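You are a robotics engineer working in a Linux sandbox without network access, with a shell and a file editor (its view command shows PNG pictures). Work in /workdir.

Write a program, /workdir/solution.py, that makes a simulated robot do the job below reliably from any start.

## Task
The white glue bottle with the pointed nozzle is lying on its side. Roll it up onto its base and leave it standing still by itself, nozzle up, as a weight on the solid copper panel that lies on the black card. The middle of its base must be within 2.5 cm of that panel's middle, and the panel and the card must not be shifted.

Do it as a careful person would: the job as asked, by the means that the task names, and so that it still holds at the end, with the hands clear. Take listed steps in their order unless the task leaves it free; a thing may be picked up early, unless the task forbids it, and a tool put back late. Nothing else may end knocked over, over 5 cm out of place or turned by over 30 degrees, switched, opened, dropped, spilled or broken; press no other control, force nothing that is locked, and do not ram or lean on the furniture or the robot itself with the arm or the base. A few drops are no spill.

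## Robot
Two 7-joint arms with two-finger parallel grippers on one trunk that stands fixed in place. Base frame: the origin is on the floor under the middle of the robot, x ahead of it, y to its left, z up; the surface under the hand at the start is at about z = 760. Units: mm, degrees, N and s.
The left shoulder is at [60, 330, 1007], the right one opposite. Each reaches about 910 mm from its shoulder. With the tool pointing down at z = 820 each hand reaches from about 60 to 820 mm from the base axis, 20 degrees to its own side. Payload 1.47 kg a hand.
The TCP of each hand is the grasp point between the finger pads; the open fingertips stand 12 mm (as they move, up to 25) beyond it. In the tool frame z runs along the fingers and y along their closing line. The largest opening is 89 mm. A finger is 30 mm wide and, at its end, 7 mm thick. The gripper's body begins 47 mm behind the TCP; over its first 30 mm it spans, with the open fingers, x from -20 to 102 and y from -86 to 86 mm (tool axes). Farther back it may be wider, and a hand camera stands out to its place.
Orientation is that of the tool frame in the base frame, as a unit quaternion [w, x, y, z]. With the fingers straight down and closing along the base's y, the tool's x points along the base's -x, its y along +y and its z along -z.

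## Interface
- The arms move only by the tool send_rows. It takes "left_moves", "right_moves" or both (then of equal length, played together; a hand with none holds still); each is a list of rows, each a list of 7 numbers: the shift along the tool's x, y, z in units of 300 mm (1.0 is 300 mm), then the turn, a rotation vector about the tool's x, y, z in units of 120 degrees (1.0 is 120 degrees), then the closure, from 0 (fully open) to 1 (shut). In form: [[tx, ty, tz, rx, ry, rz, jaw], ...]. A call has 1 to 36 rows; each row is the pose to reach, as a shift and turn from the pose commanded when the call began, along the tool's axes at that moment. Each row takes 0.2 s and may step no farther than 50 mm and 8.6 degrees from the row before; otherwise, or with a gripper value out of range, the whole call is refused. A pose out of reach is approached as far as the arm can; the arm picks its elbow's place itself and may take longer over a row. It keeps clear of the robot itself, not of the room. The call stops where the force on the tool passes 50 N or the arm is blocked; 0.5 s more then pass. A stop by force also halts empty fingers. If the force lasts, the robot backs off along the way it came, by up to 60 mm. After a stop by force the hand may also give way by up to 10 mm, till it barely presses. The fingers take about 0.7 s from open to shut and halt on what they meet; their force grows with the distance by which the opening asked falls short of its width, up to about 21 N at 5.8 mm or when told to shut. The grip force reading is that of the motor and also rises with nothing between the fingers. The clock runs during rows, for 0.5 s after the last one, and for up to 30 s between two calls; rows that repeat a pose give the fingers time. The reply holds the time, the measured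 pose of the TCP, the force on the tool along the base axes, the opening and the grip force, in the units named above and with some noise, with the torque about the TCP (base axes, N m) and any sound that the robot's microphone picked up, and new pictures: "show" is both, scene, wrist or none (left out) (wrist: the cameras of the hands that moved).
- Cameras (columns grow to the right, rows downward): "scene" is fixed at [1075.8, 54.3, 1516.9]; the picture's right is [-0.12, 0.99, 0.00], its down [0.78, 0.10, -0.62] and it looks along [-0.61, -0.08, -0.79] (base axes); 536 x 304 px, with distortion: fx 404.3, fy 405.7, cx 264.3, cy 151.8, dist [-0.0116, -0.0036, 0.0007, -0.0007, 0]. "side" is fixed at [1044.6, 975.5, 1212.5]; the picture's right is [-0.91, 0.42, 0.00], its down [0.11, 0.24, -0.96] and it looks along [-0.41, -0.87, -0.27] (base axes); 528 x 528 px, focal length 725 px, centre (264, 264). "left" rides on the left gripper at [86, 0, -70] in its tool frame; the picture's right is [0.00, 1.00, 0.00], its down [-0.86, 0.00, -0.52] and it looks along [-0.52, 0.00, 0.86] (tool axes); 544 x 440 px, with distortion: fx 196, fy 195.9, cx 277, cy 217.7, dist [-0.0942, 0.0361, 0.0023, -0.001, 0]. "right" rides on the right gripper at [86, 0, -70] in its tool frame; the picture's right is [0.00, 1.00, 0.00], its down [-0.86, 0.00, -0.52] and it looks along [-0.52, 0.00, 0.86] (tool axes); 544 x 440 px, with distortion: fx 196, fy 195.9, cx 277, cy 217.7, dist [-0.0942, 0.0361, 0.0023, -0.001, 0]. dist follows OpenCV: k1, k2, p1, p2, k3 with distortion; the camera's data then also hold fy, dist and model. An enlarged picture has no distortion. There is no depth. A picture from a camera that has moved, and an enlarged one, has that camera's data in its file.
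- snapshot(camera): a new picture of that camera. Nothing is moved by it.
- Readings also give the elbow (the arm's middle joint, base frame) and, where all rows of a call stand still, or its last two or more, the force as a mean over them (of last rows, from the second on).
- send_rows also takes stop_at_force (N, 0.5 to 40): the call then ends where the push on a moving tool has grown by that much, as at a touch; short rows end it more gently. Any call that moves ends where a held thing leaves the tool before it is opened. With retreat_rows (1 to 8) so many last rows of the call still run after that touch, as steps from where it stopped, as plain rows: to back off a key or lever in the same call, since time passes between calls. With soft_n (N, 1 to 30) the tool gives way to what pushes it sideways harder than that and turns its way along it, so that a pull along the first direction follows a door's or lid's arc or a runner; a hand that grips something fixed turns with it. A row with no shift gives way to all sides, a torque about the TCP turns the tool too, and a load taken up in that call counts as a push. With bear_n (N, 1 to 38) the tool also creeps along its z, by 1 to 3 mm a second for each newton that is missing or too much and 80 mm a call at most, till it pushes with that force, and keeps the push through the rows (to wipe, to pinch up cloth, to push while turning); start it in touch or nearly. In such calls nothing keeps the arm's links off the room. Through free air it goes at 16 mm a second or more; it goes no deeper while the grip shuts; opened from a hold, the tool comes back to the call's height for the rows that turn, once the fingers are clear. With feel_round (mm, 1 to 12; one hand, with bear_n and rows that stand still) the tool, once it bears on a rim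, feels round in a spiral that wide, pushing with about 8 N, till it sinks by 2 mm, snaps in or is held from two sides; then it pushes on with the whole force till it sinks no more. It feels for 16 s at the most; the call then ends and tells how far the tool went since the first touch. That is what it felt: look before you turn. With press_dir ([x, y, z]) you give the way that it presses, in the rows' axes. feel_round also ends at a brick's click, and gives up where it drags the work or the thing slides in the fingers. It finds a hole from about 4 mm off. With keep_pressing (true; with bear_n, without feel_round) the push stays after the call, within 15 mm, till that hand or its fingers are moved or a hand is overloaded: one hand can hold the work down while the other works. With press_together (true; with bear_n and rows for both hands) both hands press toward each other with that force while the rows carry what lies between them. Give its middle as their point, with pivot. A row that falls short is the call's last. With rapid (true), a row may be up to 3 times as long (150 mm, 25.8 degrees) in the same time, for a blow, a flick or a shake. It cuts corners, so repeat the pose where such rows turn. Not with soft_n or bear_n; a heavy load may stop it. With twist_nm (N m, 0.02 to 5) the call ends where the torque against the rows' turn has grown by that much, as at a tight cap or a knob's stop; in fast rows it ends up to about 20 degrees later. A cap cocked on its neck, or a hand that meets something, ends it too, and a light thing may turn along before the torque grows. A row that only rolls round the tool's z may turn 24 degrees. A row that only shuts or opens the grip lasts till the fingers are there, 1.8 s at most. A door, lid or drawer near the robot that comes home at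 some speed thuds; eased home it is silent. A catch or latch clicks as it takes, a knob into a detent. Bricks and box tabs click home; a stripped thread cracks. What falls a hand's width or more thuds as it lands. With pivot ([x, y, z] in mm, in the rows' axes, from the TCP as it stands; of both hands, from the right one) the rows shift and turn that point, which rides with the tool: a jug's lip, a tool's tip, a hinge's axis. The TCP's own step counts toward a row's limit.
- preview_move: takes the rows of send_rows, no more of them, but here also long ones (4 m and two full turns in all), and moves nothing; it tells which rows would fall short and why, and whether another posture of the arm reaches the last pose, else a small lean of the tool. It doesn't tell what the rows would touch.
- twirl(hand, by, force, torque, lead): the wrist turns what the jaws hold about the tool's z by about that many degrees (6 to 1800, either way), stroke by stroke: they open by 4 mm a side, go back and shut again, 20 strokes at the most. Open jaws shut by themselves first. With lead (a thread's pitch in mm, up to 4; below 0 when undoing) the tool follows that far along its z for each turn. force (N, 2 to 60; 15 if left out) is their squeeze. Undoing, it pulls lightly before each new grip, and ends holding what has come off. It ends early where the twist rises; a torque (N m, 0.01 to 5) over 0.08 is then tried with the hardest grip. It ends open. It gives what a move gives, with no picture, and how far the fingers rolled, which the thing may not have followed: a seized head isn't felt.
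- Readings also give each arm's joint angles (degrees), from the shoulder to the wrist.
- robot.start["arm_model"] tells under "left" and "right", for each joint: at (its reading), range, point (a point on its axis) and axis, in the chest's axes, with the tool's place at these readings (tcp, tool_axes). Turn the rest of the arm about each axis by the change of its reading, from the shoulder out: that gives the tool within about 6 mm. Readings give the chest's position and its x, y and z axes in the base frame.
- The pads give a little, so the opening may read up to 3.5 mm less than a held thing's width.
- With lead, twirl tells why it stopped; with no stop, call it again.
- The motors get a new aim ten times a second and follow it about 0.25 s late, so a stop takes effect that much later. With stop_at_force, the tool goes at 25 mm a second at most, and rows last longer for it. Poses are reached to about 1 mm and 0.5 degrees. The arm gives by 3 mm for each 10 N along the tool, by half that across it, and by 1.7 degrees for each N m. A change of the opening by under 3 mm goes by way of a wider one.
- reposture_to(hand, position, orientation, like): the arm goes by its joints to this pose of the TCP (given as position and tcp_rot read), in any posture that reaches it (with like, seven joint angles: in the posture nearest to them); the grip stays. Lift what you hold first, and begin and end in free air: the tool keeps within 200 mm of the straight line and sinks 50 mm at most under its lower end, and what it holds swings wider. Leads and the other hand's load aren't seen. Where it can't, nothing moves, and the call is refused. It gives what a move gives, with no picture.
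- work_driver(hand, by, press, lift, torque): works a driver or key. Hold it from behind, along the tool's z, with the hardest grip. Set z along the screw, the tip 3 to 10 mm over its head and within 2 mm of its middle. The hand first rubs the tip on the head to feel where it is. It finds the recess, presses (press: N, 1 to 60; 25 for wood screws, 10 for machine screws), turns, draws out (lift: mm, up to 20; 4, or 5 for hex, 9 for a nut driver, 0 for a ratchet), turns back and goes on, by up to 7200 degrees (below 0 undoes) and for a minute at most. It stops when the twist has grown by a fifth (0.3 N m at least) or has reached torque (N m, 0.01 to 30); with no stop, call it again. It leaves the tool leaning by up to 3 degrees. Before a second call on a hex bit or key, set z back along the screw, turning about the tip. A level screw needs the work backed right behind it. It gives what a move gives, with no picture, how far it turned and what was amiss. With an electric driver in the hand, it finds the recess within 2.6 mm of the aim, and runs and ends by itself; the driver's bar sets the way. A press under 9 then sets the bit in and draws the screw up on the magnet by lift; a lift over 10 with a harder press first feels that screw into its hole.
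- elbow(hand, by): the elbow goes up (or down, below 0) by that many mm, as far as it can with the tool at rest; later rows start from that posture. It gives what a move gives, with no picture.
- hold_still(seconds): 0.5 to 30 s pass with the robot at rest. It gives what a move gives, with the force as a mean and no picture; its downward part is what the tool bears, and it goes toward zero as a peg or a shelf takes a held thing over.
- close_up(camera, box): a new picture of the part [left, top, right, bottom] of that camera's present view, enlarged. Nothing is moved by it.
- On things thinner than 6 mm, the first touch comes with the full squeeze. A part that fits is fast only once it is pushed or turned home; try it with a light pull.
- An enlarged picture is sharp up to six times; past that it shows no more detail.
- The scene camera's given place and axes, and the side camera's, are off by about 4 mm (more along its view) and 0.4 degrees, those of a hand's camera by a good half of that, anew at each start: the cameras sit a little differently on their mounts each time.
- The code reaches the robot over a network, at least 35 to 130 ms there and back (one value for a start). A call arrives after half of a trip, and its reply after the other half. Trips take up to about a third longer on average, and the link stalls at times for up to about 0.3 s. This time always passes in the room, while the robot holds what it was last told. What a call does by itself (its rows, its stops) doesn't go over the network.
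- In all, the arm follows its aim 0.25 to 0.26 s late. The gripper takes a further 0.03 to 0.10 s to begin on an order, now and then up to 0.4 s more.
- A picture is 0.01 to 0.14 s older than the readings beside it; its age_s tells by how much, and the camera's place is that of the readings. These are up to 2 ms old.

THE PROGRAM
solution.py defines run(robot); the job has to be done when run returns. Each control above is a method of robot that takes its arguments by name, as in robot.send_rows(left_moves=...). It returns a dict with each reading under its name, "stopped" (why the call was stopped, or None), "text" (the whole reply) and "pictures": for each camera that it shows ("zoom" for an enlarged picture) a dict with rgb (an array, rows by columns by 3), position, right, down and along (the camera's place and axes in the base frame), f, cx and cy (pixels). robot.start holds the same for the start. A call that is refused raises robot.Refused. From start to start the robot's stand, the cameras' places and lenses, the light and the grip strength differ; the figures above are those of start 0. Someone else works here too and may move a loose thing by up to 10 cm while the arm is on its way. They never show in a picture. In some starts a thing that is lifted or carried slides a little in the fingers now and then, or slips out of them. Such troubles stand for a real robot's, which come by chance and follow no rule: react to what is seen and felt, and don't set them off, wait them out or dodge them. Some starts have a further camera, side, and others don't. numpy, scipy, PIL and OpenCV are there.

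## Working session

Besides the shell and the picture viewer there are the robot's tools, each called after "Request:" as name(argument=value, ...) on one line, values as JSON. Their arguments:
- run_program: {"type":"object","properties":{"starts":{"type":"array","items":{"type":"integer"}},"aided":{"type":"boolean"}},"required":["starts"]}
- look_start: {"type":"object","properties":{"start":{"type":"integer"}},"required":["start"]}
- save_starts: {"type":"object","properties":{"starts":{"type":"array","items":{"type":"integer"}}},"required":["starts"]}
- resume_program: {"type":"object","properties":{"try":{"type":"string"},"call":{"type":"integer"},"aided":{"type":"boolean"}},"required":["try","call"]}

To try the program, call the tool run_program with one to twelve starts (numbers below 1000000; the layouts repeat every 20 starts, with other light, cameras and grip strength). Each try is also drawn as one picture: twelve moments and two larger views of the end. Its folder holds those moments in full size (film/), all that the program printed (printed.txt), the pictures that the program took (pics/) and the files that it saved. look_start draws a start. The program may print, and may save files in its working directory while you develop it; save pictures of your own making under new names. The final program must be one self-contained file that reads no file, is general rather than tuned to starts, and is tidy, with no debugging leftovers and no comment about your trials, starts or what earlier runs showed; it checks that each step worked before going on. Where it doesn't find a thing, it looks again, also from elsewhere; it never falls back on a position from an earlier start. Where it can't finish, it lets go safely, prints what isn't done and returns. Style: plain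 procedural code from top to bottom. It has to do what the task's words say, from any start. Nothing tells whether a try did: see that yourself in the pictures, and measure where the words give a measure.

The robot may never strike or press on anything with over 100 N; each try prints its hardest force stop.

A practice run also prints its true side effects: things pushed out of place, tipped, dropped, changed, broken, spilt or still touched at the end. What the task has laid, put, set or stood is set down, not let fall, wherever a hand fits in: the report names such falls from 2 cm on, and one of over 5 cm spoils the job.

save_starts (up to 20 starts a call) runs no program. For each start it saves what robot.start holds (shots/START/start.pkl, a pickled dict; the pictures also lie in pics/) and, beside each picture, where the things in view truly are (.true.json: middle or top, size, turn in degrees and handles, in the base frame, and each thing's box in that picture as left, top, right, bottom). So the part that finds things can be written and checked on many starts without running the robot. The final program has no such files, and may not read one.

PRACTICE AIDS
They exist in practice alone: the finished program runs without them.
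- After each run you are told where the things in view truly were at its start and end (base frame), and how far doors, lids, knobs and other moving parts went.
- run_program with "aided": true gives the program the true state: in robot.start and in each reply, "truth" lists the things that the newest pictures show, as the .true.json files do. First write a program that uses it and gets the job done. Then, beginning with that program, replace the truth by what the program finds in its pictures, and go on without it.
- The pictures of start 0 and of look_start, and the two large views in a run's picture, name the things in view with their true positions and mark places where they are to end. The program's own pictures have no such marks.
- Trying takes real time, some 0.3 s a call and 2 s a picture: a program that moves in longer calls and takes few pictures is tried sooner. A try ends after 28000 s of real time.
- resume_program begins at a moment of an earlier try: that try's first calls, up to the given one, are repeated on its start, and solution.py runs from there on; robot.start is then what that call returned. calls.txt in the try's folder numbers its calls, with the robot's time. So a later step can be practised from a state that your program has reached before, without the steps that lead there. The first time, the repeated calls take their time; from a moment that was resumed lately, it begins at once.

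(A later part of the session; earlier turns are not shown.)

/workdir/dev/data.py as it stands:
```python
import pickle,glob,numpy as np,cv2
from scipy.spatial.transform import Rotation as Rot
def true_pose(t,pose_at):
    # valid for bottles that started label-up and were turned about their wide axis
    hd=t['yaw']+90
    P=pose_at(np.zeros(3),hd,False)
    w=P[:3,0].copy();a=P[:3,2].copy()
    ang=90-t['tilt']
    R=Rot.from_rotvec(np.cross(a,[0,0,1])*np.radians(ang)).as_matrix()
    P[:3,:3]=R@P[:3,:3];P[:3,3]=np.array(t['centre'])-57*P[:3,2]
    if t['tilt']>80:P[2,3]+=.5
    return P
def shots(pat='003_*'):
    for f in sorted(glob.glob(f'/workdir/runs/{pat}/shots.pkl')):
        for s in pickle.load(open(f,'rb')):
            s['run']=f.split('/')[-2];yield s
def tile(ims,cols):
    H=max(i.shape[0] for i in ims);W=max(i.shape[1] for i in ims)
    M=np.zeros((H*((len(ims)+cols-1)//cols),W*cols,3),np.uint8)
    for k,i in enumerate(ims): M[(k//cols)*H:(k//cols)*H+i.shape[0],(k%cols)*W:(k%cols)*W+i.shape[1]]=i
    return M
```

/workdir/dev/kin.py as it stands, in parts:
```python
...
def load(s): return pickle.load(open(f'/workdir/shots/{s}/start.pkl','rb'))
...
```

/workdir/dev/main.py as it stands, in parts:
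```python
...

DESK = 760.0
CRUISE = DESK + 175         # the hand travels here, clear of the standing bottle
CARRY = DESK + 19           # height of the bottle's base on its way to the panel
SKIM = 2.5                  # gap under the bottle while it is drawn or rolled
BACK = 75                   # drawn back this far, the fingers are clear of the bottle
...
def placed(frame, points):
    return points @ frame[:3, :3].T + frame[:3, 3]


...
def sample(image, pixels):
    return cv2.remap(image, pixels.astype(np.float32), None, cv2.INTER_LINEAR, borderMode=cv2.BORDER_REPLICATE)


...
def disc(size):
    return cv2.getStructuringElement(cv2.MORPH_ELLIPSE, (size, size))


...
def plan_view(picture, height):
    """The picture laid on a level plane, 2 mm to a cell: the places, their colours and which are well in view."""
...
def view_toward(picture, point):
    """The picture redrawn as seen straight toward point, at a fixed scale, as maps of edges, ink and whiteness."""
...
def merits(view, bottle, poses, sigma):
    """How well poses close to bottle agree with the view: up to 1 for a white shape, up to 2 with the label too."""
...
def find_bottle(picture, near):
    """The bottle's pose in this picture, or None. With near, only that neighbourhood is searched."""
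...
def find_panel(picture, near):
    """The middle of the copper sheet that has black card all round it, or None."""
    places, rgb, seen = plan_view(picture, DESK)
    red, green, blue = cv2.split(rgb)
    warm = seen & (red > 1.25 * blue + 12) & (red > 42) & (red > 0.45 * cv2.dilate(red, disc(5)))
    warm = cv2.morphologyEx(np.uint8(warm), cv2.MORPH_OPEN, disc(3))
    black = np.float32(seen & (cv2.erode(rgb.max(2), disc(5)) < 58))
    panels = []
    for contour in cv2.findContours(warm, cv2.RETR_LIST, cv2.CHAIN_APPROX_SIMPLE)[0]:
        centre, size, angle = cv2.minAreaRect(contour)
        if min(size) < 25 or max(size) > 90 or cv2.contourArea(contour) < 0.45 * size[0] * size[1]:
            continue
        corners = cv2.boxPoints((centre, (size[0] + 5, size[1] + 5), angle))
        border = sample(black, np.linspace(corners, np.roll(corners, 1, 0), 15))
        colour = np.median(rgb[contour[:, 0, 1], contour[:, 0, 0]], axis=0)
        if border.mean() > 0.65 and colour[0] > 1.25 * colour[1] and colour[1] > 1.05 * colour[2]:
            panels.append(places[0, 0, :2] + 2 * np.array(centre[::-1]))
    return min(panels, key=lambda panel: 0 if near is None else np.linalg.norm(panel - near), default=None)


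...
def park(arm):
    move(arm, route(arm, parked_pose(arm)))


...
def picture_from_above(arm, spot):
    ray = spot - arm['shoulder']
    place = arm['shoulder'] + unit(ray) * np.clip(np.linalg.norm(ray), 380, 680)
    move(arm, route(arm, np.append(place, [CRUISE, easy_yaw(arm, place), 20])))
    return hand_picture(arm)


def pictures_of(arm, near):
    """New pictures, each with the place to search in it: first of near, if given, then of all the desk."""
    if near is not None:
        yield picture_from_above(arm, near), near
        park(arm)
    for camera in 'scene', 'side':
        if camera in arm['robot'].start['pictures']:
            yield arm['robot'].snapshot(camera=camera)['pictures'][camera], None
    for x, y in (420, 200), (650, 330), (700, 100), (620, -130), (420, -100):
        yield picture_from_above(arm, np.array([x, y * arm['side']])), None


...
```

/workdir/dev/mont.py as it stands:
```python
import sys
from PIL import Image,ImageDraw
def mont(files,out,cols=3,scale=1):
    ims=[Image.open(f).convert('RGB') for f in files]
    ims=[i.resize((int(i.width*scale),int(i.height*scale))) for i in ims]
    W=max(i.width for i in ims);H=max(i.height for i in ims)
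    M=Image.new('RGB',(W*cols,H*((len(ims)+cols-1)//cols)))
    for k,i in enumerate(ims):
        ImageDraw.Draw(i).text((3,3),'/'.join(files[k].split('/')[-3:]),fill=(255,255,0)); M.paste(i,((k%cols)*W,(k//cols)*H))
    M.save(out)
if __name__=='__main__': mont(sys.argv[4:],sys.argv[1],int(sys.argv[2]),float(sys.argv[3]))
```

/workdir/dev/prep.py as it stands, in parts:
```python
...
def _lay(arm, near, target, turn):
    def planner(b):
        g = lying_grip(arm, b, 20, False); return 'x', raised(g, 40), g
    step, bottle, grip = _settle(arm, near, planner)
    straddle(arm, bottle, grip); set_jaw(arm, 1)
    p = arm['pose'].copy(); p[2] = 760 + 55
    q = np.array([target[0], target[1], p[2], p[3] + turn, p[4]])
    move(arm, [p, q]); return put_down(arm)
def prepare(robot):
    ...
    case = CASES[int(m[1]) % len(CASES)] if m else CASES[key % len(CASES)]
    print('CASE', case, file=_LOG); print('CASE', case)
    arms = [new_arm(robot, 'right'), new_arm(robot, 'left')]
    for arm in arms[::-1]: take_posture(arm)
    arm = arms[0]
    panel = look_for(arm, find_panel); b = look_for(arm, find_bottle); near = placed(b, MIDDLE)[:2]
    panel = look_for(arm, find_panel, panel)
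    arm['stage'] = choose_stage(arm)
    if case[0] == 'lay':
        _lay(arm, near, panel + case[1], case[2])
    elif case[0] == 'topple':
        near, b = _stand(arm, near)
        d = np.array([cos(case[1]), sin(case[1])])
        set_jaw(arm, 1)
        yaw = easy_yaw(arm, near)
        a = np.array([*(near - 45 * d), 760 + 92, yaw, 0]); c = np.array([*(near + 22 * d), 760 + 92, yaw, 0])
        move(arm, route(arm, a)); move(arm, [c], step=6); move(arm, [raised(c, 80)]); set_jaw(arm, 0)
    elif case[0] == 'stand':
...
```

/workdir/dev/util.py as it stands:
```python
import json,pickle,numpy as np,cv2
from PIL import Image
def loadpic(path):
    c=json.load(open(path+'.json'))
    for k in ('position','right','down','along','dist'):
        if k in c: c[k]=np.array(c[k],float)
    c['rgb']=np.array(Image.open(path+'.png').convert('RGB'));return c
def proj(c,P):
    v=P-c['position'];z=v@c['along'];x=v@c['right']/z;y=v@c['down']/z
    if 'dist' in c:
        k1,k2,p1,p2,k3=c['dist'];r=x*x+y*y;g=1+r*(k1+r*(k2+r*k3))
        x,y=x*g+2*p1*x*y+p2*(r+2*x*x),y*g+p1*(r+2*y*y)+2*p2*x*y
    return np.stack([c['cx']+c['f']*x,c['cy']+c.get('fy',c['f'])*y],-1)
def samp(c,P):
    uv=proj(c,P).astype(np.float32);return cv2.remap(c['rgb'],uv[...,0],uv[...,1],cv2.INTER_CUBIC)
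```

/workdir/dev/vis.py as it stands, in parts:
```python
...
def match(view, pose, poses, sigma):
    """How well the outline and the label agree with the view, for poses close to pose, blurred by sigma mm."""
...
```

Request:
save_starts(starts=[320,321,322,323,324,325,326,327,328,329,330,331,332,333,334,335,336,337,338,339])

```text
shots/320: start.pkl, pics/000_scene.true.json, pics/000_right.true.json, pics/000_left.true.json, pics/000_side.true.json
shots/321: start.pkl, pics/000_scene.true.json, pics/000_right.true.json, pics/000_left.true.json, pics/000_side.true.json
shots/322: start.pkl, pics/000_scene.true.json, pics/000_right.true.json, pics/000_left.true.json, pics/000_side.true.json
shots/323: start.pkl, pics/000_scene.true.json, pics/000_right.true.json, pics/000_left.true.json, pics/000_side.true.json
shots/324: start.pkl, pics/000_scene.true.json, pics/000_right.true.json, pics/000_left.true.json, pics/000_side.true.json
shots/325: start.pkl, pics/000_scene.true.json, pics/000_right.true.json, pics/000_left.true.json, pics/000_side.true.json
shots/326: start.pkl, pics/000_scene.true.json, pics/000_right.true.json, pics/000_left.true.json, pics/000_side.true.json
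shots/327: start.pkl, pics/000_scene.true.json, pics/000_right.true.json, pics/000_left.true.json, pics/000_side.true.json
shots/328: start.pkl, pics/000_scene.true.json, pics/000_right.true.json, pics/000_left.true.json, pics/000_side.true.json
shots/329: start.pkl, pics/000_scene.true.json, pics/000_right.true.json, pics/000_left.true.json, pics/000_side.true.json
shots/330: start.pkl, pics/000_scene.true.json, pics/000_right.true.json, pics/000_left.true.json, pics/000_side.true.json
shots/331: start.pkl, pics/000_scene.true.json, pics/000_right.true.json, pics/000_left.true.json, pics/000_side.true.json
shots/332: start.pkl, pics/000_scene.true.json, pics/000_right.true.json, pics/000_left.true.json, pics/000_side.true.json
shots/333: start.pkl, pics/000_scene.true.json, pics/000_right.true.json, pics/000_left.true.json, pics/000_side.true.json
shots/334: start.pkl, pics/000_scene.true.json, pics/000_right.true.json, pics/000_left.true.json, pics/000_side.true.json
shots/335: start.pkl, pics/000_scene.true.json, pics/000_right.true.json, pics/000_left.true.json, pics/000_side.true.json
shots/336: start.pkl, pics/000_scene.true.json, pics/000_right.true.json, pics/000_left.true.json, pics/000_side.true.json
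shots/337: start.pkl, pics/000_scene.true.json, pics/000_right.true.json, pics/000_left.true.json, pics/000_side.true.json
shots/338: start.pkl, pics/000_scene.true.json, pics/000_right.true.json, pics/000_left.true.json, pics/000_side.true.json
shots/339: start.pkl, pics/000_scene.true.json, pics/000_right.true.json, pics/000_left.true.json, pics/000_side.true.json
```

```bash
cd /workdir/dev; cat > t11.py <<'E'
import sys,time,json,glob,pickle
import numpy as np,cv2
import main as m
from data import true_pose
from vis import pose_at
cv2.setNumThreads(1)
np.set_printoptions(precision=0,suppress=True)
S=sorted(int(p.split('/')[-1]) for p in glob.glob('/workdir/shots/*'))
S=[s for s in S if s>=int(sys.argv[2])]
for s in S[int(sys.argv[1])::2]:
    d=pickle.load(open(f'/workdir/shots/{s}/start.pkl','rb'))
    th=json.load(open(glob.glob(f'/workdir/shots/{s}/pics/*scene.true.json')[0]))['things']
    t=[t for t in th if t['name']=='craft glue bottle'];p=[t for t in th if t['name']=='copper spacer panel']
    pic=d['pictures']['scene']
    t0=time.time();B=m.find_bottle(pic,None);t1=time.time();P=m.find_panel(pic,None)
    if not t or not p: print(s,'not in truth',len(t),len(p),B is not None,P);continue
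    T=true_pose(t[0],pose_at)
    if B is not None: mer=m.merits(m.view_toward(pic,m.placed(B,m.MIDDLE)),B,B[None],m.FINE)[0]
    print(s,t[0]['centre'][:2],'%.0fs'%(t1-t0),None if B is None else '%s ang %.0f merit %.2f'%(m.placed(B,m.MIDDLE)-m.placed(T,m.MIDDLE),np.degrees(np.arccos(min(1,B[:3,2]@T[:3,2]))),mer),'| panel',None if P is None else P-p[0]['centre'][:2],'mean',int(pic['rgb'].mean()),flush=True)
E
nproc; (python3 t11.py 0 200 > /tmp/a0 2>&1 & python3 t11.py 1 200 > /tmp/a1 2>&1; wait); sort -n /tmp/a0 /tmp/a1
```

```text
2
200 [758.0, -145.0] 10s [-7. -0. -9.] ang 0 merit 1.29 | panel [-7. -5.] mean 140
201 [808.0, -195.0] 5s [-1. -8. -9.] ang 1 merit 1.50 | panel [ 0. -8.] mean 114
202 [808.0, -145.0] 13s [ -2.  -4. -10.] ang 0 merit 1.31 | panel [ 1. -4.] mean 120
203 [758.0, -145.0] 14s [-14.   3.  -5.] ang 0 merit 1.28 | panel [-16.   6.] mean 124
204 [808.0, -195.0] 11s [-3.  4. -1.] ang 0 merit 1.27 | panel [-7. 13.] mean 118
205 [808.0, -145.0] 9s [-4.  2. -8.] ang 1 merit 1.43 | panel [-2.  5.] mean 144
206 [758.0, -145.0] 17s [  5.   2. -12.] ang 0 merit 1.38 | panel [ 7. -3.] mean 149
207 [808.0, -195.0] 16s [-7. -6. -8.] ang 0 merit 1.37 | panel [-7. -5.] mean 123
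208 [808.0, -145.0] 8s [-11.  12.  -0.] ang 0 merit 1.21 | panel [-16.  25.] mean 116
209 [758.0, -145.0] 12s [-2. -2. -7.] ang 0 merit 1.27 | panel [-2. -4.] mean 98
210 [808.0, -195.0] 3s [-15.  -3.  -9.] ang 0 merit 1.49 | panel [-13.   1.] mean 117
211 [808.0, -145.0] 7s [-4. -4. -9.] ang 1 merit 1.44 | panel [-4. -1.] mean 107
212 [758.0, -145.0] 10s [ 3. -1. -2.] ang 0 merit 1.29 | panel [-2.  4.] mean 101
213 [808.0, -195.0] 4s [-6. -3. -7.] ang 1 merit 1.40 | panel [-6. -0.] mean 111
214 [808.0, -145.0] 7s [-3.  9. -1.] ang 0 merit 1.27 | panel [-7. 16.] mean 136
215 [808.0, -145.0] 16s [ -4.  -4. -13.] ang 0 merit 1.33 | panel [-0. -9.] mean 103
216 [808.0, -145.0] 7s [ 3. -0. -5.] ang 0 merit 1.24 | panel [3. 1.] mean 131
217 [808.0, -145.0] 7s [ -3.  -5. -12.] ang 0 merit 1.37 | panel [ 1. -6.] mean 111
218 [808.0, -145.0] 6s [ -2. -15.  -9.] ang 1 merit 1.47 | panel [ -0. -10.] mean 110
219 [808.0, -145.0] 8s [ -5.  -8. -11.] ang 0 merit 1.46 | panel [-5. -3.] mean 102
320 [758.0, -145.0] 11s [-4.  4. -8.] ang 0 merit 1.34 | panel [-4.  7.] mean 135
321 [808.0, -195.0] 14s [-6.  9. -9.] ang 0 merit 1.28 | panel [-5. 10.] mean 113
322 [808.0, -145.0] 10s [ 7.  3. -5.] ang 0 merit 1.18 | panel [7. 8.] mean 113
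323 [758.0, -145.0] 9s [-7.  6. -0.] ang 0 merit 1.27 | panel [-11.  18.] mean 109
324 [808.0, -195.0] 5s [-8. -8. -7.] ang 0 merit 1.36 | panel [-6. -3.] mean 110
325 [808.0, -145.0] 5s [ 1.  3. -3.] ang 1 merit 1.27 | panel [1. 7.] mean 122
326 [758.0, -145.0] 5s [  3. -12.  -7.] ang 0 merit 1.52 | panel [ 2. -7.] mean 115
327 [808.0, -195.0] 6s [-12.  -5.  -6.] ang 1 merit 1.47 | panel [-15.  -2.] mean 118
328 [808.0, -145.0] 4s [-5. -0. -3.] ang 0 merit 1.30 | panel [-7.  5.] mean 119
329 [758.0, -145.0] 3s [ 2. -9. -7.] ang 1 merit 1.47 | panel [ 2. -6.] mean 109
330 [808.0, -195.0] 3s [ -7. -10.  -6.] ang 1 merit 1.32 | panel [-7. -6.] mean 121
331 [808.0, -145.0] 5s [-7.  6. -6.] ang 0 merit 1.34 | panel [-8.  9.] mean 119
332 [758.0, -145.0] 9s [-0.  6. -8.] ang 0 merit 1.31 | panel [0. 7.] mean 118
333 [808.0, -195.0] 2s [ -2. -14.  -8.] ang 0 merit 1.47 | panel [  0. -10.] mean 122
334 [808.0, -145.0] 6s [ 0.  8. -7.] ang 0 merit 1.37 | panel [ 1. 10.] mean 129
335 [808.0, -145.0] 3s [ -3. -10.  -8.] ang 0 merit 1.55 | panel [-3. -4.] mean 106
336 [808.0, -145.0] 1s [-13.  -1.  -5.] ang 1 merit 1.34 | panel [-14.   3.] mean 127
337 [808.0, -145.0] 3s [-4.  6. -5.] ang 0 merit 1.27 | panel [-7. 10.] mean 98
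338 [808.0, -145.0] 5s [-4.  5. -8.] ang 1 merit 1.24 | panel [-3.  3.] mean 97
339 [808.0, -145.0] 5s [ -8. -23. -10.] ang 1 merit 1.34 | panel [ -6. -12.] mean 99
```

```bash
cd /workdir; python3 - <<'E'
import glob,re,numpy as np
for f in sorted(glob.glob('runs/00[678]*/log.txt')):
    out=[]
    for l in open(f):
        m=re.match(r'find_panel t=(\S+) \(.*?\) (None|\[.*?\]) (\[.*\])?',l)
        if m:
            if m[2]=='None': out.append('None');continue
            if not m[3]: continue
            e=np.array(m[2][1:-1].split(),float)-np.array(eval(m[3]))[:2]
            out.append('(%.0f %.0f)'%tuple(e))
    print(f.split('/')[1],' '.join(out))
E
ls runs/007_start11/pics | head -8; ls runs/007_start11/pics | wc -l; sed -n 1,12p runs/007_start11/calls.txt
```

```text
006_start0 (-2 -2) (2 2) (2 2)
006_start2 (-4 11) (4 1) (2 2)
006_start3 (-1 -5) (3 0) (3 0)
006_start4 (-14 0) (0 2) (-0 2)
006_start5 (-2 -3) (0 0) (-0 1)
006_start6 (-7 -5) (4 4) (3 4)
006_start7 (-6 10) (3 -0) (2 0)
006_start8 (-8 3) (5 3) (4 3)
007_start10 (-14 5) (-0 0) (-1 1)
007_start11 (-3 -6) (8 -1) (6 -1)
007_start12 (-0 12) (2 4) (1 3)
007_start13 (-4 11) (2 -3) (1 -2)
007_start14 (-0 -3) (2 2) (2 2)
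007_start15 (2 -0) (3 4) (2 4)
007_start17 (-12 -6) (5 1) (4 2)
007_start18 (-20 0) (3 1) (1 1)
007_start20 (-12 5) (1 2) (1 2)
007_start21 (-5 -10) (4 4) (3 3)
007_start22 (-12 8) (1 0) (1 0)
007_start9 (-5 -0) (2 2) (1 2)
008_start60 (-11 -2) (5 2) (-11 -2) (3 3) (1 3) (-12 -3)
008_start61 (2 -11) (4 -1) (2 -11) (3 -1) (2 -2) (3 -10)
008_start62 (5 -3) (8 3) (4 -3) (6 4) (6 4) (5 4) (4 -3)
008_start63 (-4 4) (7 1) (-4 4) (6 1) (6 1) (-4 4)
008_start64 None (13 12) (6 1) None (13 11) None None (13 11) (2 -2) (0 -2) (4 4)
008_start65 (-1 -2) (7 4) (-1 -3) (3 -0) (0 0) (-1 -2)
000_left.json
000_left.png
000_right.json
000_right.png
000_scene.json
000_scene.png
000_side.json
000_side.png
94
1 2.5 s reposture_to
2 4.8 s reposture_to
3 4.9 s snapshot
4 5.1 s snapshot
5 15.7 s send_rows
6 15.8 s snapshot
7 15.9 s preview_move
8 15.9 s preview_move
9 19.6 s send_rows
10 19.7 s snapshot
11 21.2 s preview_move
12 22.3 s send_rows
```

```bash
cd /workdir; grep -n "find_panel" runs/008_start64/log.txt | cut -c1-120; ls runs/008_start64/pics/*scene.png; cd dev; python3 mont.py /tmp/m.png 2 1.2 $(ls ../runs/008_start64/pics/*scene.png | sed -n 2,5p)
```

```text
5:find_panel t=4.8 (0.1s) None [687.0, 45.0, 766.0]
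6:find_panel t=4.8 (0.3s) [699.9  56.9] [687.0, 45.0, 766.0]
9:find_panel t=13.1 (0.2s) [693.1  46.1] [687.0, 45.0, 766.0]
130:find_panel t=164.4 (0.1s) None [687.0, 45.0, 766.0]
131:find_panel t=164.4 (0.1s) [700.1  56.1] [687.0, 45.0, 766.0]
155:find_panel t=209.5 (0.2s) None [687.0, 45.0, 766.0]
157:find_panel t=214.4 (0.1s) None [687.0, 45.0, 766.0]
158:find_panel t=214.4 (0.1s) [700.1  56.1] [687.0, 45.0, 766.0]
191:find_panel t=252.5 (0.1s) [688.9  42.9] [687.0, 45.0, 766.0]
214:find_panel t=280.6 (0.1s) [687.  43.] [687.0, 45.0, 766.0]
216:find_panel t=285.6 (0.1s) [691.1  48.7] [687.0, 45.0, 766.0]
runs/008_start64/pics/000_scene.png
runs/008_start64/pics/003_scene.png
runs/008_start64/pics/005_scene.png
runs/008_start64/pics/139_scene.png
runs/008_start64/pics/142_scene.png
runs/008_start64/pics/144_scene.png
runs/008_start64/pics/165_scene.png
runs/008_start64/pics/229_scene.png
```

View /tmp/m.png

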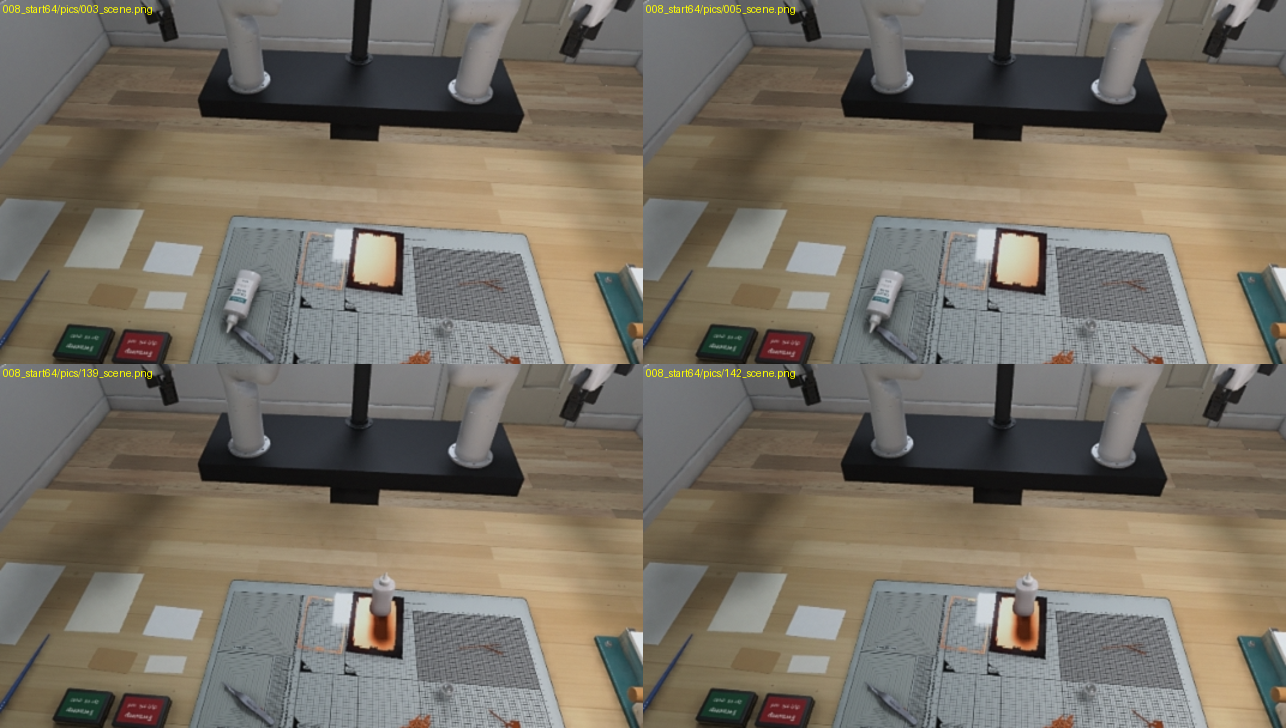

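```bash
cd /workdir/dev; ls ../runs/008_start64/pics/*.png | awk -F/ '{print $NF}' | sed -n '/144_scene/,/165_scene/p' | tr '\n' ' '; cat > t12.py <<'E'
import sys,numpy as np,cv2,main as m
from util import loadpic
out=[]
for p in sys.argv[1:]:
    pic=loadpic(p); places,rgb,seen=m.plan_view(pic,m.DESK+6)
    sub=rgb[(687-200)//2-50:(687-200)//2+50,(45+700)//2-50:(45+700)//2+50]
    print(p,m.find_panel(pic,None)); print(np.int32(sub[30:72:10,36:66:7]).tolist())
    out.append(cv2.resize(np.uint8(sub),None,fx=4,fy=4,interpolation=cv2.INTER_NEAREST))
cv2.imwrite('/tmp/m.png',np.hstack(out)[...,::-1])
E
R=../runs/008_start64/pics; python3 t12.py $R/003_scene $R/$(ls $R | grep right.png | awk -F_ '$1<165' | tail -1 | sed s/.png//) $R/229_scene
```

```text
144_scene.png 148_left.png 157_left.png 161_left.png 163_left.png 165_scene.png ../runs/008_start64/pics/003_scene None
[[[209, 214, 202], [209, 215, 195], [212, 212, 187], [209, 203, 172], [210, 190, 156]], [[209, 214, 201], [208, 215, 194], [210, 210, 185], [209, 202, 171], [210, 188, 152]], [[207, 213, 196], [208, 212, 189], [209, 208, 180], [209, 198, 166], [209, 182, 146]], [[208, 211, 188], [208, 208, 181], [207, 200, 169], [209, 190, 157], [208, 171, 133]], [[206, 202, 172], [207, 198, 167], [208, 190, 158], [207, 176, 138], [207, 158, 117]]]
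../runs/008_start64/pics/130_right [701.30456543  45.26397705]
[[[104, 53, 30], [104, 49, 27], [90, 33, 14], [93, 29, 10], [109, 46, 23]], [[97, 51, 33], [92, 46, 28], [87, 36, 20], [90, 38, 24], [105, 48, 29]], [[86, 47, 32], [80, 47, 35], [97, 92, 88], [101, 93, 88], [115, 108, 102]], [[79, 45, 33], [105, 97, 95], [114, 104, 96], [121, 111, 100], [122, 111, 101]], [[73, 43, 32], [105, 103, 101], [115, 104, 95], [122, 112, 102], [126, 115, 106]]]
../runs/008_start64/pics/229_scene [691.12936401  48.68237305]
[[[210, 214, 201], [127, 116, 114], [170, 165, 168], [170, 163, 165], [200, 179, 154]], [[208, 214, 200], [111, 98, 95], [121, 112, 113], [136, 125, 126], [209, 187, 150]], [[212, 213, 196], [98, 84, 84], [121, 114, 114], [138, 126, 126], [209, 180, 142]], [[209, 205, 177], [102, 60, 44], [83, 64, 60], [138, 79, 51], [211, 170, 129]], [[210, 199, 167], [128, 62, 33], [74, 31, 15], [153, 80, 45], [210, 157, 115]]]
```

View /tmp/m.png

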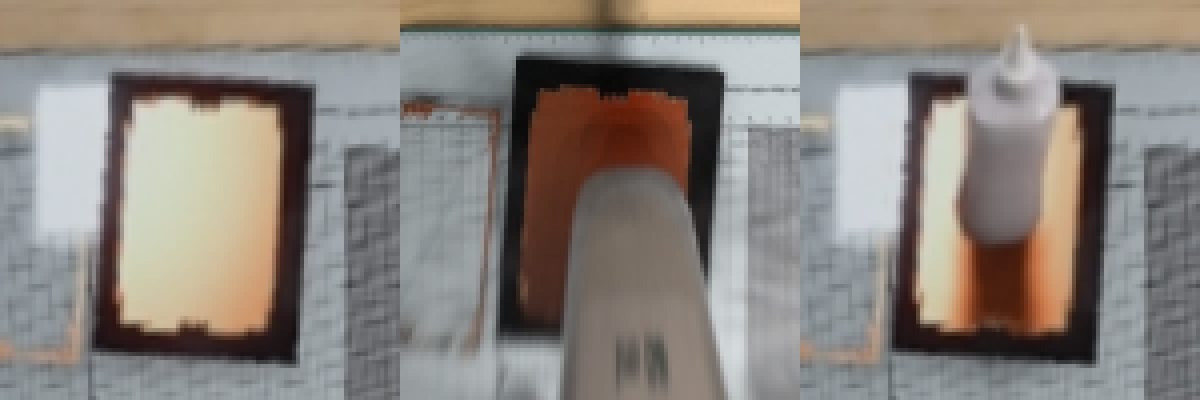

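```bash
cd /workdir/dev; R=../runs/008_start64/pics; python3 t12.py $R/157_left $R/161_left $R/163_left | grep -v '^\[\['
```

```text
../runs/008_start64/pics/157_left [700.  46.]
../runs/008_start64/pics/161_left [689.78277588  43.30700684]
../runs/008_start64/pics/163_left None
```

View /tmp/m.png

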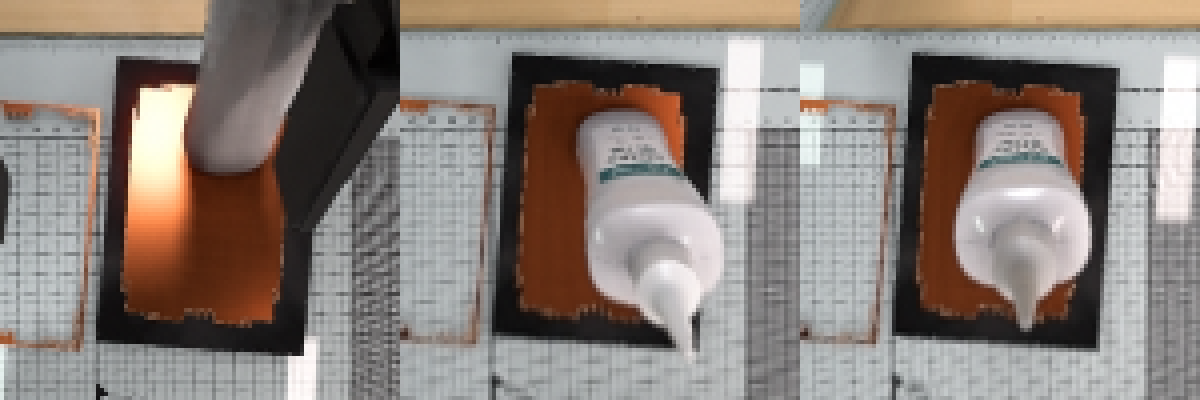

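```bash
cd /workdir/dev; python3 - <<'E'
import json,glob
t=json.load(open(glob.glob('/workdir/shots/0/pics/*scene.true.json')[0]))['things']
for x in t:
    if 'panel' in x['name']: print(x['name'],x['size'])
E
cat > t13.py <<'E'
import glob,json,numpy as np,cv2,main as m,pickle,sys
from util import loadpic
np.set_printoptions(precision=0,suppress=True)
def truth(s): 
    return {0:(637,95),1:(687,45),2:(687,95)}[s%20%3] if s%20<15 else (687,95)
def stats(pic,P):
    places,rgb,seen=m.plan_view(pic,m.DESK+6)
    red,green,blue=cv2.split(rgb)
    warm = seen & (red > 1.25 * blue + 12) & (red > 42) & (red > 0.45 * cv2.dilate(red, m.disc(5)))
    warm = cv2.morphologyEx(np.uint8(warm), cv2.MORPH_OPEN, m.disc(3))
    black = np.float32(seen & (cv2.erode(rgb.max(2), m.disc(5)) < 58))
    best=None
    for c in cv2.findContours(warm, cv2.RETR_LIST, cv2.CHAIN_APPROX_SIMPLE)[0]:
        centre,size,angle=cv2.minAreaRect(c); e=places[0,0,:2]+2*np.array(centre[::-1])-P
        if np.linalg.norm(e)<45 and min(size)>8:
            corners = cv2.boxPoints((centre, (size[0] + 5, size[1] + 5), angle))
            border = m.sample(black, np.linspace(corners, np.roll(corners, 1, 0), 15)).mean()
            col=np.median(rgb[c[:,0,1],c[:,0,0]],axis=0)
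            r=(e[0],e[1],2*max(size),2*min(size),cv2.contourArea(c)/size[0]/size[1],cv2.contourArea(cv2.convexHull(c))/size[0]/size[1],border,col[0]/col[1],col[1]/col[2],col[0])
            if best is None or r[2]*r[3]>best[2]*best[3]: best=r
    return best
G={}
for d in sorted(glob.glob('/workdir/runs/00[6789]*')):
    s=int(d.split('start')[1]);P=np.array(truth(s))
    js=sorted(glob.glob(d+'/pics/*.json'));k=0
    for j in js:
        c=json.load(open(j))
        if 'position' not in c: continue
        if ('right' in j or 'left' in j) and c['position'][2]>930 and np.linalg.norm(np.array(c['position'][:2])-P)<130 and '000_' not in j:
            last = j==[x for x in js if 'right' in x or 'left' in x][-1]
            G.setdefault('final' if last else 'before',[]).append((j,stats(loadpic(j[:-5]),P)))
for d in sorted(glob.glob('/workdir/shots/*')):
    s=int(d.split('/')[-1]);p=pickle.load(open(d+'/start.pkl','rb'))['pictures']
    for cam in('scene','side'):
        if cam in p:G.setdefault(cam,[]).append((d,stats(p[cam],np.array(truth(s)))))
np.set_printoptions(precision=2,suppress=True,linewidth=200)
print('ex ey long short area hull border r/g g/b red')
for k,v in G.items():
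    A=np.array([r for j,r in v if r]);print(k,len(v),len(A));print(' min',A.min(0));print(' med',np.median(A,0));print(' max',A.max(0))
E
python3 t13.py
```

```text
copper spacer panel [78.0, 117.0, 0.0]
white background panel [100.0, 70.0, 0.0]
black card panel [104.0, 143.0, 0.0]
ex ey long short area hull border r/g g/b red
before 5 5
 min [ -1.59  -2.06 118.89  79.19   0.37   0.84   0.82   1.47   1.3   62.69]
 med [ -1.06  -1.88 119.05  80.47   0.63   0.89   1.     1.59   1.34  87.23]
 max [  1.18   2.86 120.37  82.21   0.93   0.96   1.     1.64   1.35  95.63]
final 3 3
 min [ -2.95  -1.91 115.36  80.84   0.54   0.86   0.82   1.52   1.27  62.84]
 med [ -2.9   -1.   117.27  80.9    0.55   0.88   0.83   1.61   1.35  82.3 ]
 max [  0.11   2.68 118.63  82.     0.57   0.92   0.85   1.72   1.4  101.73]
scene 60 60
 min [-38.   -18.   115.8   79.51   0.46   0.78   0.16   1.17   1.21  47.49]
 med [ -1.49  -1.21 120.84  82.94   0.91   0.95   1.     1.62   1.33  63.56]
 max [   8.7    18.17 1242.    798.      0.93    0.97    1.      1.83    1.74  186.78]
side 60 59
 min [ -8.97 -11.26 116.27  79.95   0.46   0.78   0.07   1.18   1.12  56.5 ]
 med [ -0.5   -0.75 118.97  81.95   0.9    0.95   1.     1.57   1.29  71.48]
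 max [  23.57   20.85 1139.07  817.87    0.92    0.96    1.      1.9     1.58  108.81]
```

```bash
cd /workdir/dev; sed -i 's/-P)<130/-P)<200/; s/and min(size)>8:/and min(size)>8 and max(size)<100:/' t13.py; cat >> t13.py <<'E'
for k,v in G.items():
    for j,r in v:
        if r is None or r[4]<0.5 or r[6]<0.75 or r[7]<1.33 or r[2]<110 or r[3]<74 or r[2]>128 or r[3]>90: print(k,j.replace('/workdir/',''),None if r is None else np.array(r))
E
python3 t13.py
```

```text
ex ey long short area hull border r/g g/b red
before 38 36
 min [ -5.36  -3.5  116.67  79.19   0.37   0.84   0.82   1.42   1.2   57.06]
 med [ -0.27   0.03 119.05  80.93   0.92   0.95   1.     1.63   1.34  74.61]
 max [  3.94   3.3  122.53  83.81   0.93   0.96   1.     1.79   1.55 125.25]
final 26 26
 min [ -6.24  -3.9  115.36  78.99   0.54   0.86   0.82   1.52   1.23  62.84]
 med [ -1.13  -0.09 118.61  80.87   0.58   0.88   0.85   1.65   1.31  78.85]
 max [  2.35   3.12 121.99  83.11   0.61   0.92   0.86   1.81   1.55 125.34]
scene 60 60
 min [-15.17 -12.08 115.8   79.51   0.6    0.78   0.7    1.39   1.21  47.49]
 med [ -1.02  -0.33 120.84  82.94   0.91   0.95   1.     1.64   1.34  62.76]
 max [  8.7   18.17 124.84  88.     0.93   0.97   1.     1.83   1.74 186.78]
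side 60 59
 min [ -8.97 -11.26 116.27  79.95   0.87   0.92   1.     1.38   1.12  55.39]
 med [ -0.49  -0.75 118.97  81.95   0.9    0.95   1.     1.57   1.29  71.41]
 max [ 13.24  12.62 123.29  88.85   0.92   0.96   1.     1.9    1.58 108.81]
before runs/008_start60/pics/065_left.json None
before runs/008_start64/pics/161_left.json [ -1.06  -2.   119.05  79.19   0.47   0.89   0.85   1.59   1.3   87.23]
before runs/008_start64/pics/163_left.json [ -1.07  -2.06 119.02  80.47   0.37   0.84   1.     1.62   1.34  91.11]
before runs/008_start65/pics/079_left.json None
scene shots/0 [  0.39  -2.88 122.41  82.07   0.79   0.88   0.74   1.46   1.45 166.77]
scene shots/336 [-10.3    2.28 124.04  83.15   0.6    0.78   0.7    1.39   1.41 160.88]
side shots/202 None
```

```bash
cd /workdir; python3 - <<'E'
s=open('dev/main.py').read()
def rep(a,b):
    global s
    assert s.count(a)==1,(s.count(a),a)
    s=s.replace(a,b)
rep("DESK = 760.0\n","DESK = 760.0\nPANEL_TOP = DESK + 6        # it lies on the card, and that on a mat\nPANEL_SIZE = np.array([78, 117])\n")
rep("CARRY = DESK + 19           #","CARRY = PANEL_TOP + 13      #")
rep('''    """The middle of the copper sheet that has black card all round it, or None."""
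    places, rgb, seen = plan_view(picture, DESK)
''','''    """The middle of the copper sheet that has black card all round it, or None. The bottle may hide part of it."""
    places, rgb, seen = plan_view(picture, PANEL_TOP)
''')
rep('''        if min(size) < 25 or max(size) > 90 or cv2.contourArea(contour) < 0.45 * size[0] * size[1]:
            continue
''','''        filled = cv2.contourArea(cv2.convexHull(contour)) > 0.7 * size[0] * size[1]
        if not filled or abs(2 * np.sort(size) - PANEL_SIZE - 2).max() > 12:
            continue
''')
rep('''        yield picture_from_above(arm, near), near
        park(arm)
''','''        for aside in 0, 80:
            yield picture_from_above(arm, near + [0, aside * arm['side']]), near
        park(arm)
''')
open('dev/main.py','w').write(s)
E
cd dev; cat > t14.py <<'E'
import glob,json,numpy as np,cv2,main as m,pickle,sys
from util import loadpic
np.set_printoptions(precision=1,suppress=True)
def truth(s): return np.array({0:(637,95),1:(687,45),2:(687,95)}[s%20%3] if s%20<15 else (687,95))
G={}
for d in sorted(glob.glob('/workdir/runs/00[6789]*')):
    P=truth(int(d.split('start')[1]))
    for j in sorted(glob.glob(d+'/pics/*.json')):
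        c=json.load(open(j))
        if 'position' in c and ('right' in j or 'left' in j) and c['position'][2]>930 and np.linalg.norm(np.array(c['position'][:2])-P)<200 and '000_' not in j:
            G.setdefault('wrist',[]).append((j,m.find_panel(loadpic(j[:-5]),None),P))
        elif 'position' in c and 'scene' in j and '000_' not in j: G.setdefault('runscene',[]).append((j,m.find_panel(loadpic(j[:-5]),None),P))
for d in sorted(glob.glob('/workdir/shots/*')):
    p=pickle.load(open(d+'/start.pkl','rb'))['pictures']
    for cam in('scene','side'):
        if cam in p:G.setdefault(cam,[]).append((d,m.find_panel(p[cam],None),truth(int(d.split('/')[-1]))))
for k,v in G.items():
    E=np.array([r-P for j,r,P in v if r is not None]);print(k,len(v),len(E),'mean',E.mean(0),'max',np.linalg.norm(E,axis=1).max().round(1),[j[9:] for j,r,P in v if r is None])
E
python3 t14.py
```

```text
runscene 77 69 mean [-1.4 -0.3] max 14.5 ['runs/007_start18/pics/004_scene.json', 'runs/008_start64/pics/003_scene.json', 'runs/008_start64/pics/005_scene.json', 'runs/008_start64/pics/139_scene.json', 'runs/008_start64/pics/142_scene.json', 'runs/008_start64/pics/144_scene.json', 'runs/008_start64/pics/165_scene.json', 'runs/008_start64/pics/229_scene.json']
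wrist 64 62 mean [-0.6  0.1] max 6.2 ['runs/008_start60/pics/065_left.json', 'runs/008_start65/pics/079_left.json']
scene 60 60 mean [-1.6 -0.9] max 22.3 []
side 60 59 mean [-0.2 -0.1] max 18.3 ['shots/202']
```

```bash
cd /workdir; python3 - <<'E'
s=open('dev/main.py').read()
def rep(a,b):
    global s
    assert s.count(a)==1,(s.count(a),a)
    s=s.replace(a,b)
rep('''    warm = seen & (red > 1.25 * blue + 12) & (red > 42) & (red > 0.45 * cv2.dilate(red, disc(5)))
    warm = cv2.morphologyEx(np.uint8(warm), cv2.MORPH_OPEN, disc(3))
    black = np.float32(seen & (cv2.erode(rgb.max(2), disc(5)) < 58))
    panels = []
    for contour in cv2.findContours(warm, cv2.RETR_LIST, cv2.CHAIN_APPROX_SIMPLE)[0]:
''','''    lit = seen & (red > 42) & (red > 0.45 * cv2.dilate(red, disc(5)))
    warm, glaring = red > 1.25 * blue + 12, (red > 0.8 * red.max()) & (red > 0.97 * blue)
    black = np.float32(seen & (cv2.erode(rgb.max(2), disc(5)) < 58))
    contours, panels = [], []
    for copper in warm, warm | glaring:
        mask = cv2.morphologyEx(np.uint8(lit & copper), cv2.MORPH_OPEN, disc(3))
        contours += cv2.findContours(mask, cv2.RETR_LIST, cv2.CHAIN_APPROX_SIMPLE)[0]
    for contour in contours:
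''')
open('dev/main.py','w').write(s)
E
cd dev; python3 t14.py
```

```text
runscene 77 75 mean [-1.2 -0.5] max 18.9 ['runs/008_start64/pics/165_scene.json', 'runs/008_start64/pics/229_scene.json']
wrist 64 62 mean [-0.6  0.1] max 6.2 ['runs/008_start60/pics/065_left.json', 'runs/008_start65/pics/079_left.json']
scene 60 60 mean [-1.6 -0.9] max 22.3 []
side 60 59 mean [-0.2 -0.1] max 18.3 ['shots/202']
```

```bash
cd /workdir/dev; python3 - <<'E'
from data import *
last=None
for s in shots():
    b=s['bottle']
    if s['name'] in ('a0','ah','a1','b0','bh','end'): print(s['run'],s['name'],b['centre'],b['yaw'],b['tilt'],np.round(s['tcp']))
E
```

```text
003_start0 a0 [758.0, -145.0, 780.0] -99.0 90 [620. -59. 921.]
003_start0 ah [758.0, -145.0, 780.0] -99.0 90 [ 739. -142.  836.]
003_start0 b0 [468.0, -144.0, 775.0] -98.0 90 [ 450. -141.  837.]
003_start0 bh [468.0, -144.0, 775.0] -98.0 90 [ 468. -144.  830.]
003_start0 end [637.0, 95.0, 823.0] -79.0 0 [554.  79. 892.]
003_start1 a0 [808.0, -195.0, 780.0] -99.0 90 [620. -60. 921.]
003_start1 ah [727.0, -177.0, 780.0] -96.0 90 [ 789. -192.  835.]
003_start1 ah [727.0, -177.0, 780.0] -96.0 90 [ 708. -175.  836.]
003_start16 a0 [808.0, -145.0, 780.0] -99.0 90 [621. -60. 918.]
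003_start16 ah [738.0, -121.0, 780.0] -95.0 90 [ 788. -141.  835.]
003_start16 ah [738.0, -121.0, 780.0] -95.0 90 [ 720. -120.  836.]
003_start16 b0 [469.0, -143.0, 775.0] -99.0 90 [ 448. -140.  836.]
003_start16 bh [469.0, -143.0, 775.0] -99.0 90 [ 470. -142.  831.]
003_start16 end [688.0, 97.0, 823.0] -81.0 0 [603.  81. 892.]
003_start19 a0 [808.0, -145.0, 780.0] -99.0 90 [621. -60. 920.]
003_start19 ah [746.0, -135.0, 780.0] -98.0 90 [ 789. -141.  837.]
003_start19 ah [735.0, -133.0, 780.0] -98.0 90 [ 727. -134.  834.]
003_start19 ah [735.0, -133.0, 780.0] -98.0 90 [ 717. -130.  835.]
003_start19 b0 [470.0, -143.0, 775.0] -100.0 90 [ 452. -140.  837.]
003_start19 bh [470.0, -143.0, 775.0] -100.0 90 [ 468. -143.  830.]
003_start19 end [689.0, 95.0, 823.0] -79.0 0 [603.  80. 894.]
003_start2 a0 [808.0, -145.0, 780.0] -99.0 90 [623. -63. 919.]
003_start2 ah [745.0, -86.0, 780.0] -65.0 90 [ 786. -141.  840.]
003_start2 ah [745.0, -86.0, 780.0] -65.0 90 [731. -93. 833.]
003_start2 b0 [469.0, -141.0, 775.0] -98.0 90 [ 449. -138.  837.]
003_start2 bh [469.0, -141.0, 775.0] -98.0 90 [ 468. -142.  833.]
003_start2 end [682.0, 94.0, 823.0] -70.0 0 [604.  79. 920.]
003_start3 a0 [758.0, -145.0, 780.0] -99.0 90 [621. -60. 921.]
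003_start3 ah [681.0, -81.0, 780.0] -57.0 90 [ 740. -142.  835.]
003_start3 ah [681.0, -81.0, 780.0] -57.0 90 [664. -92. 834.]
003_start3 b0 [469.0, -143.0, 775.0] -99.0 90 [ 450. -140.  837.]
003_start3 bh [469.0, -143.0, 775.0] -99.0 90 [ 469. -142.  830.]
003_start3 end [638.0, 95.0, 823.0] -79.0 0 [553.  78. 892.]
```

```bash
cd /workdir; python3 - <<'E'
s=open('dev/prep.py').read()
s=s.replace("    if case[0] == 'lay':\n","    if case[0] == 'shift':\n        _lay(arm, near, near + case[1] + [-12, 2], case[2])\n    elif case[0] == 'blind':\n        robot.r.start['pictures'].pop('scene'); robot.r.start['pictures'].pop('side', None)\n    elif case[0] == 'lay':\n")
s=s[:s.index("CASES = ")]+"CASES = [('shift', (-77, 64), 36), ('shift', (20, -95), -35), ('shift', (65, -55), -15), ('shift', (-60, -80), -45), ('blind',), ('shift', (-63, 59), 34), ('shift', (-10, 100), 10), ('topple', 260)]\n"
open('dev/prep.py','w').write(s)
E
cat dev/main.py dev/hook.py dev/prep.py > solution.py; python3 -c "import solution"
```

```text
(no output)
```

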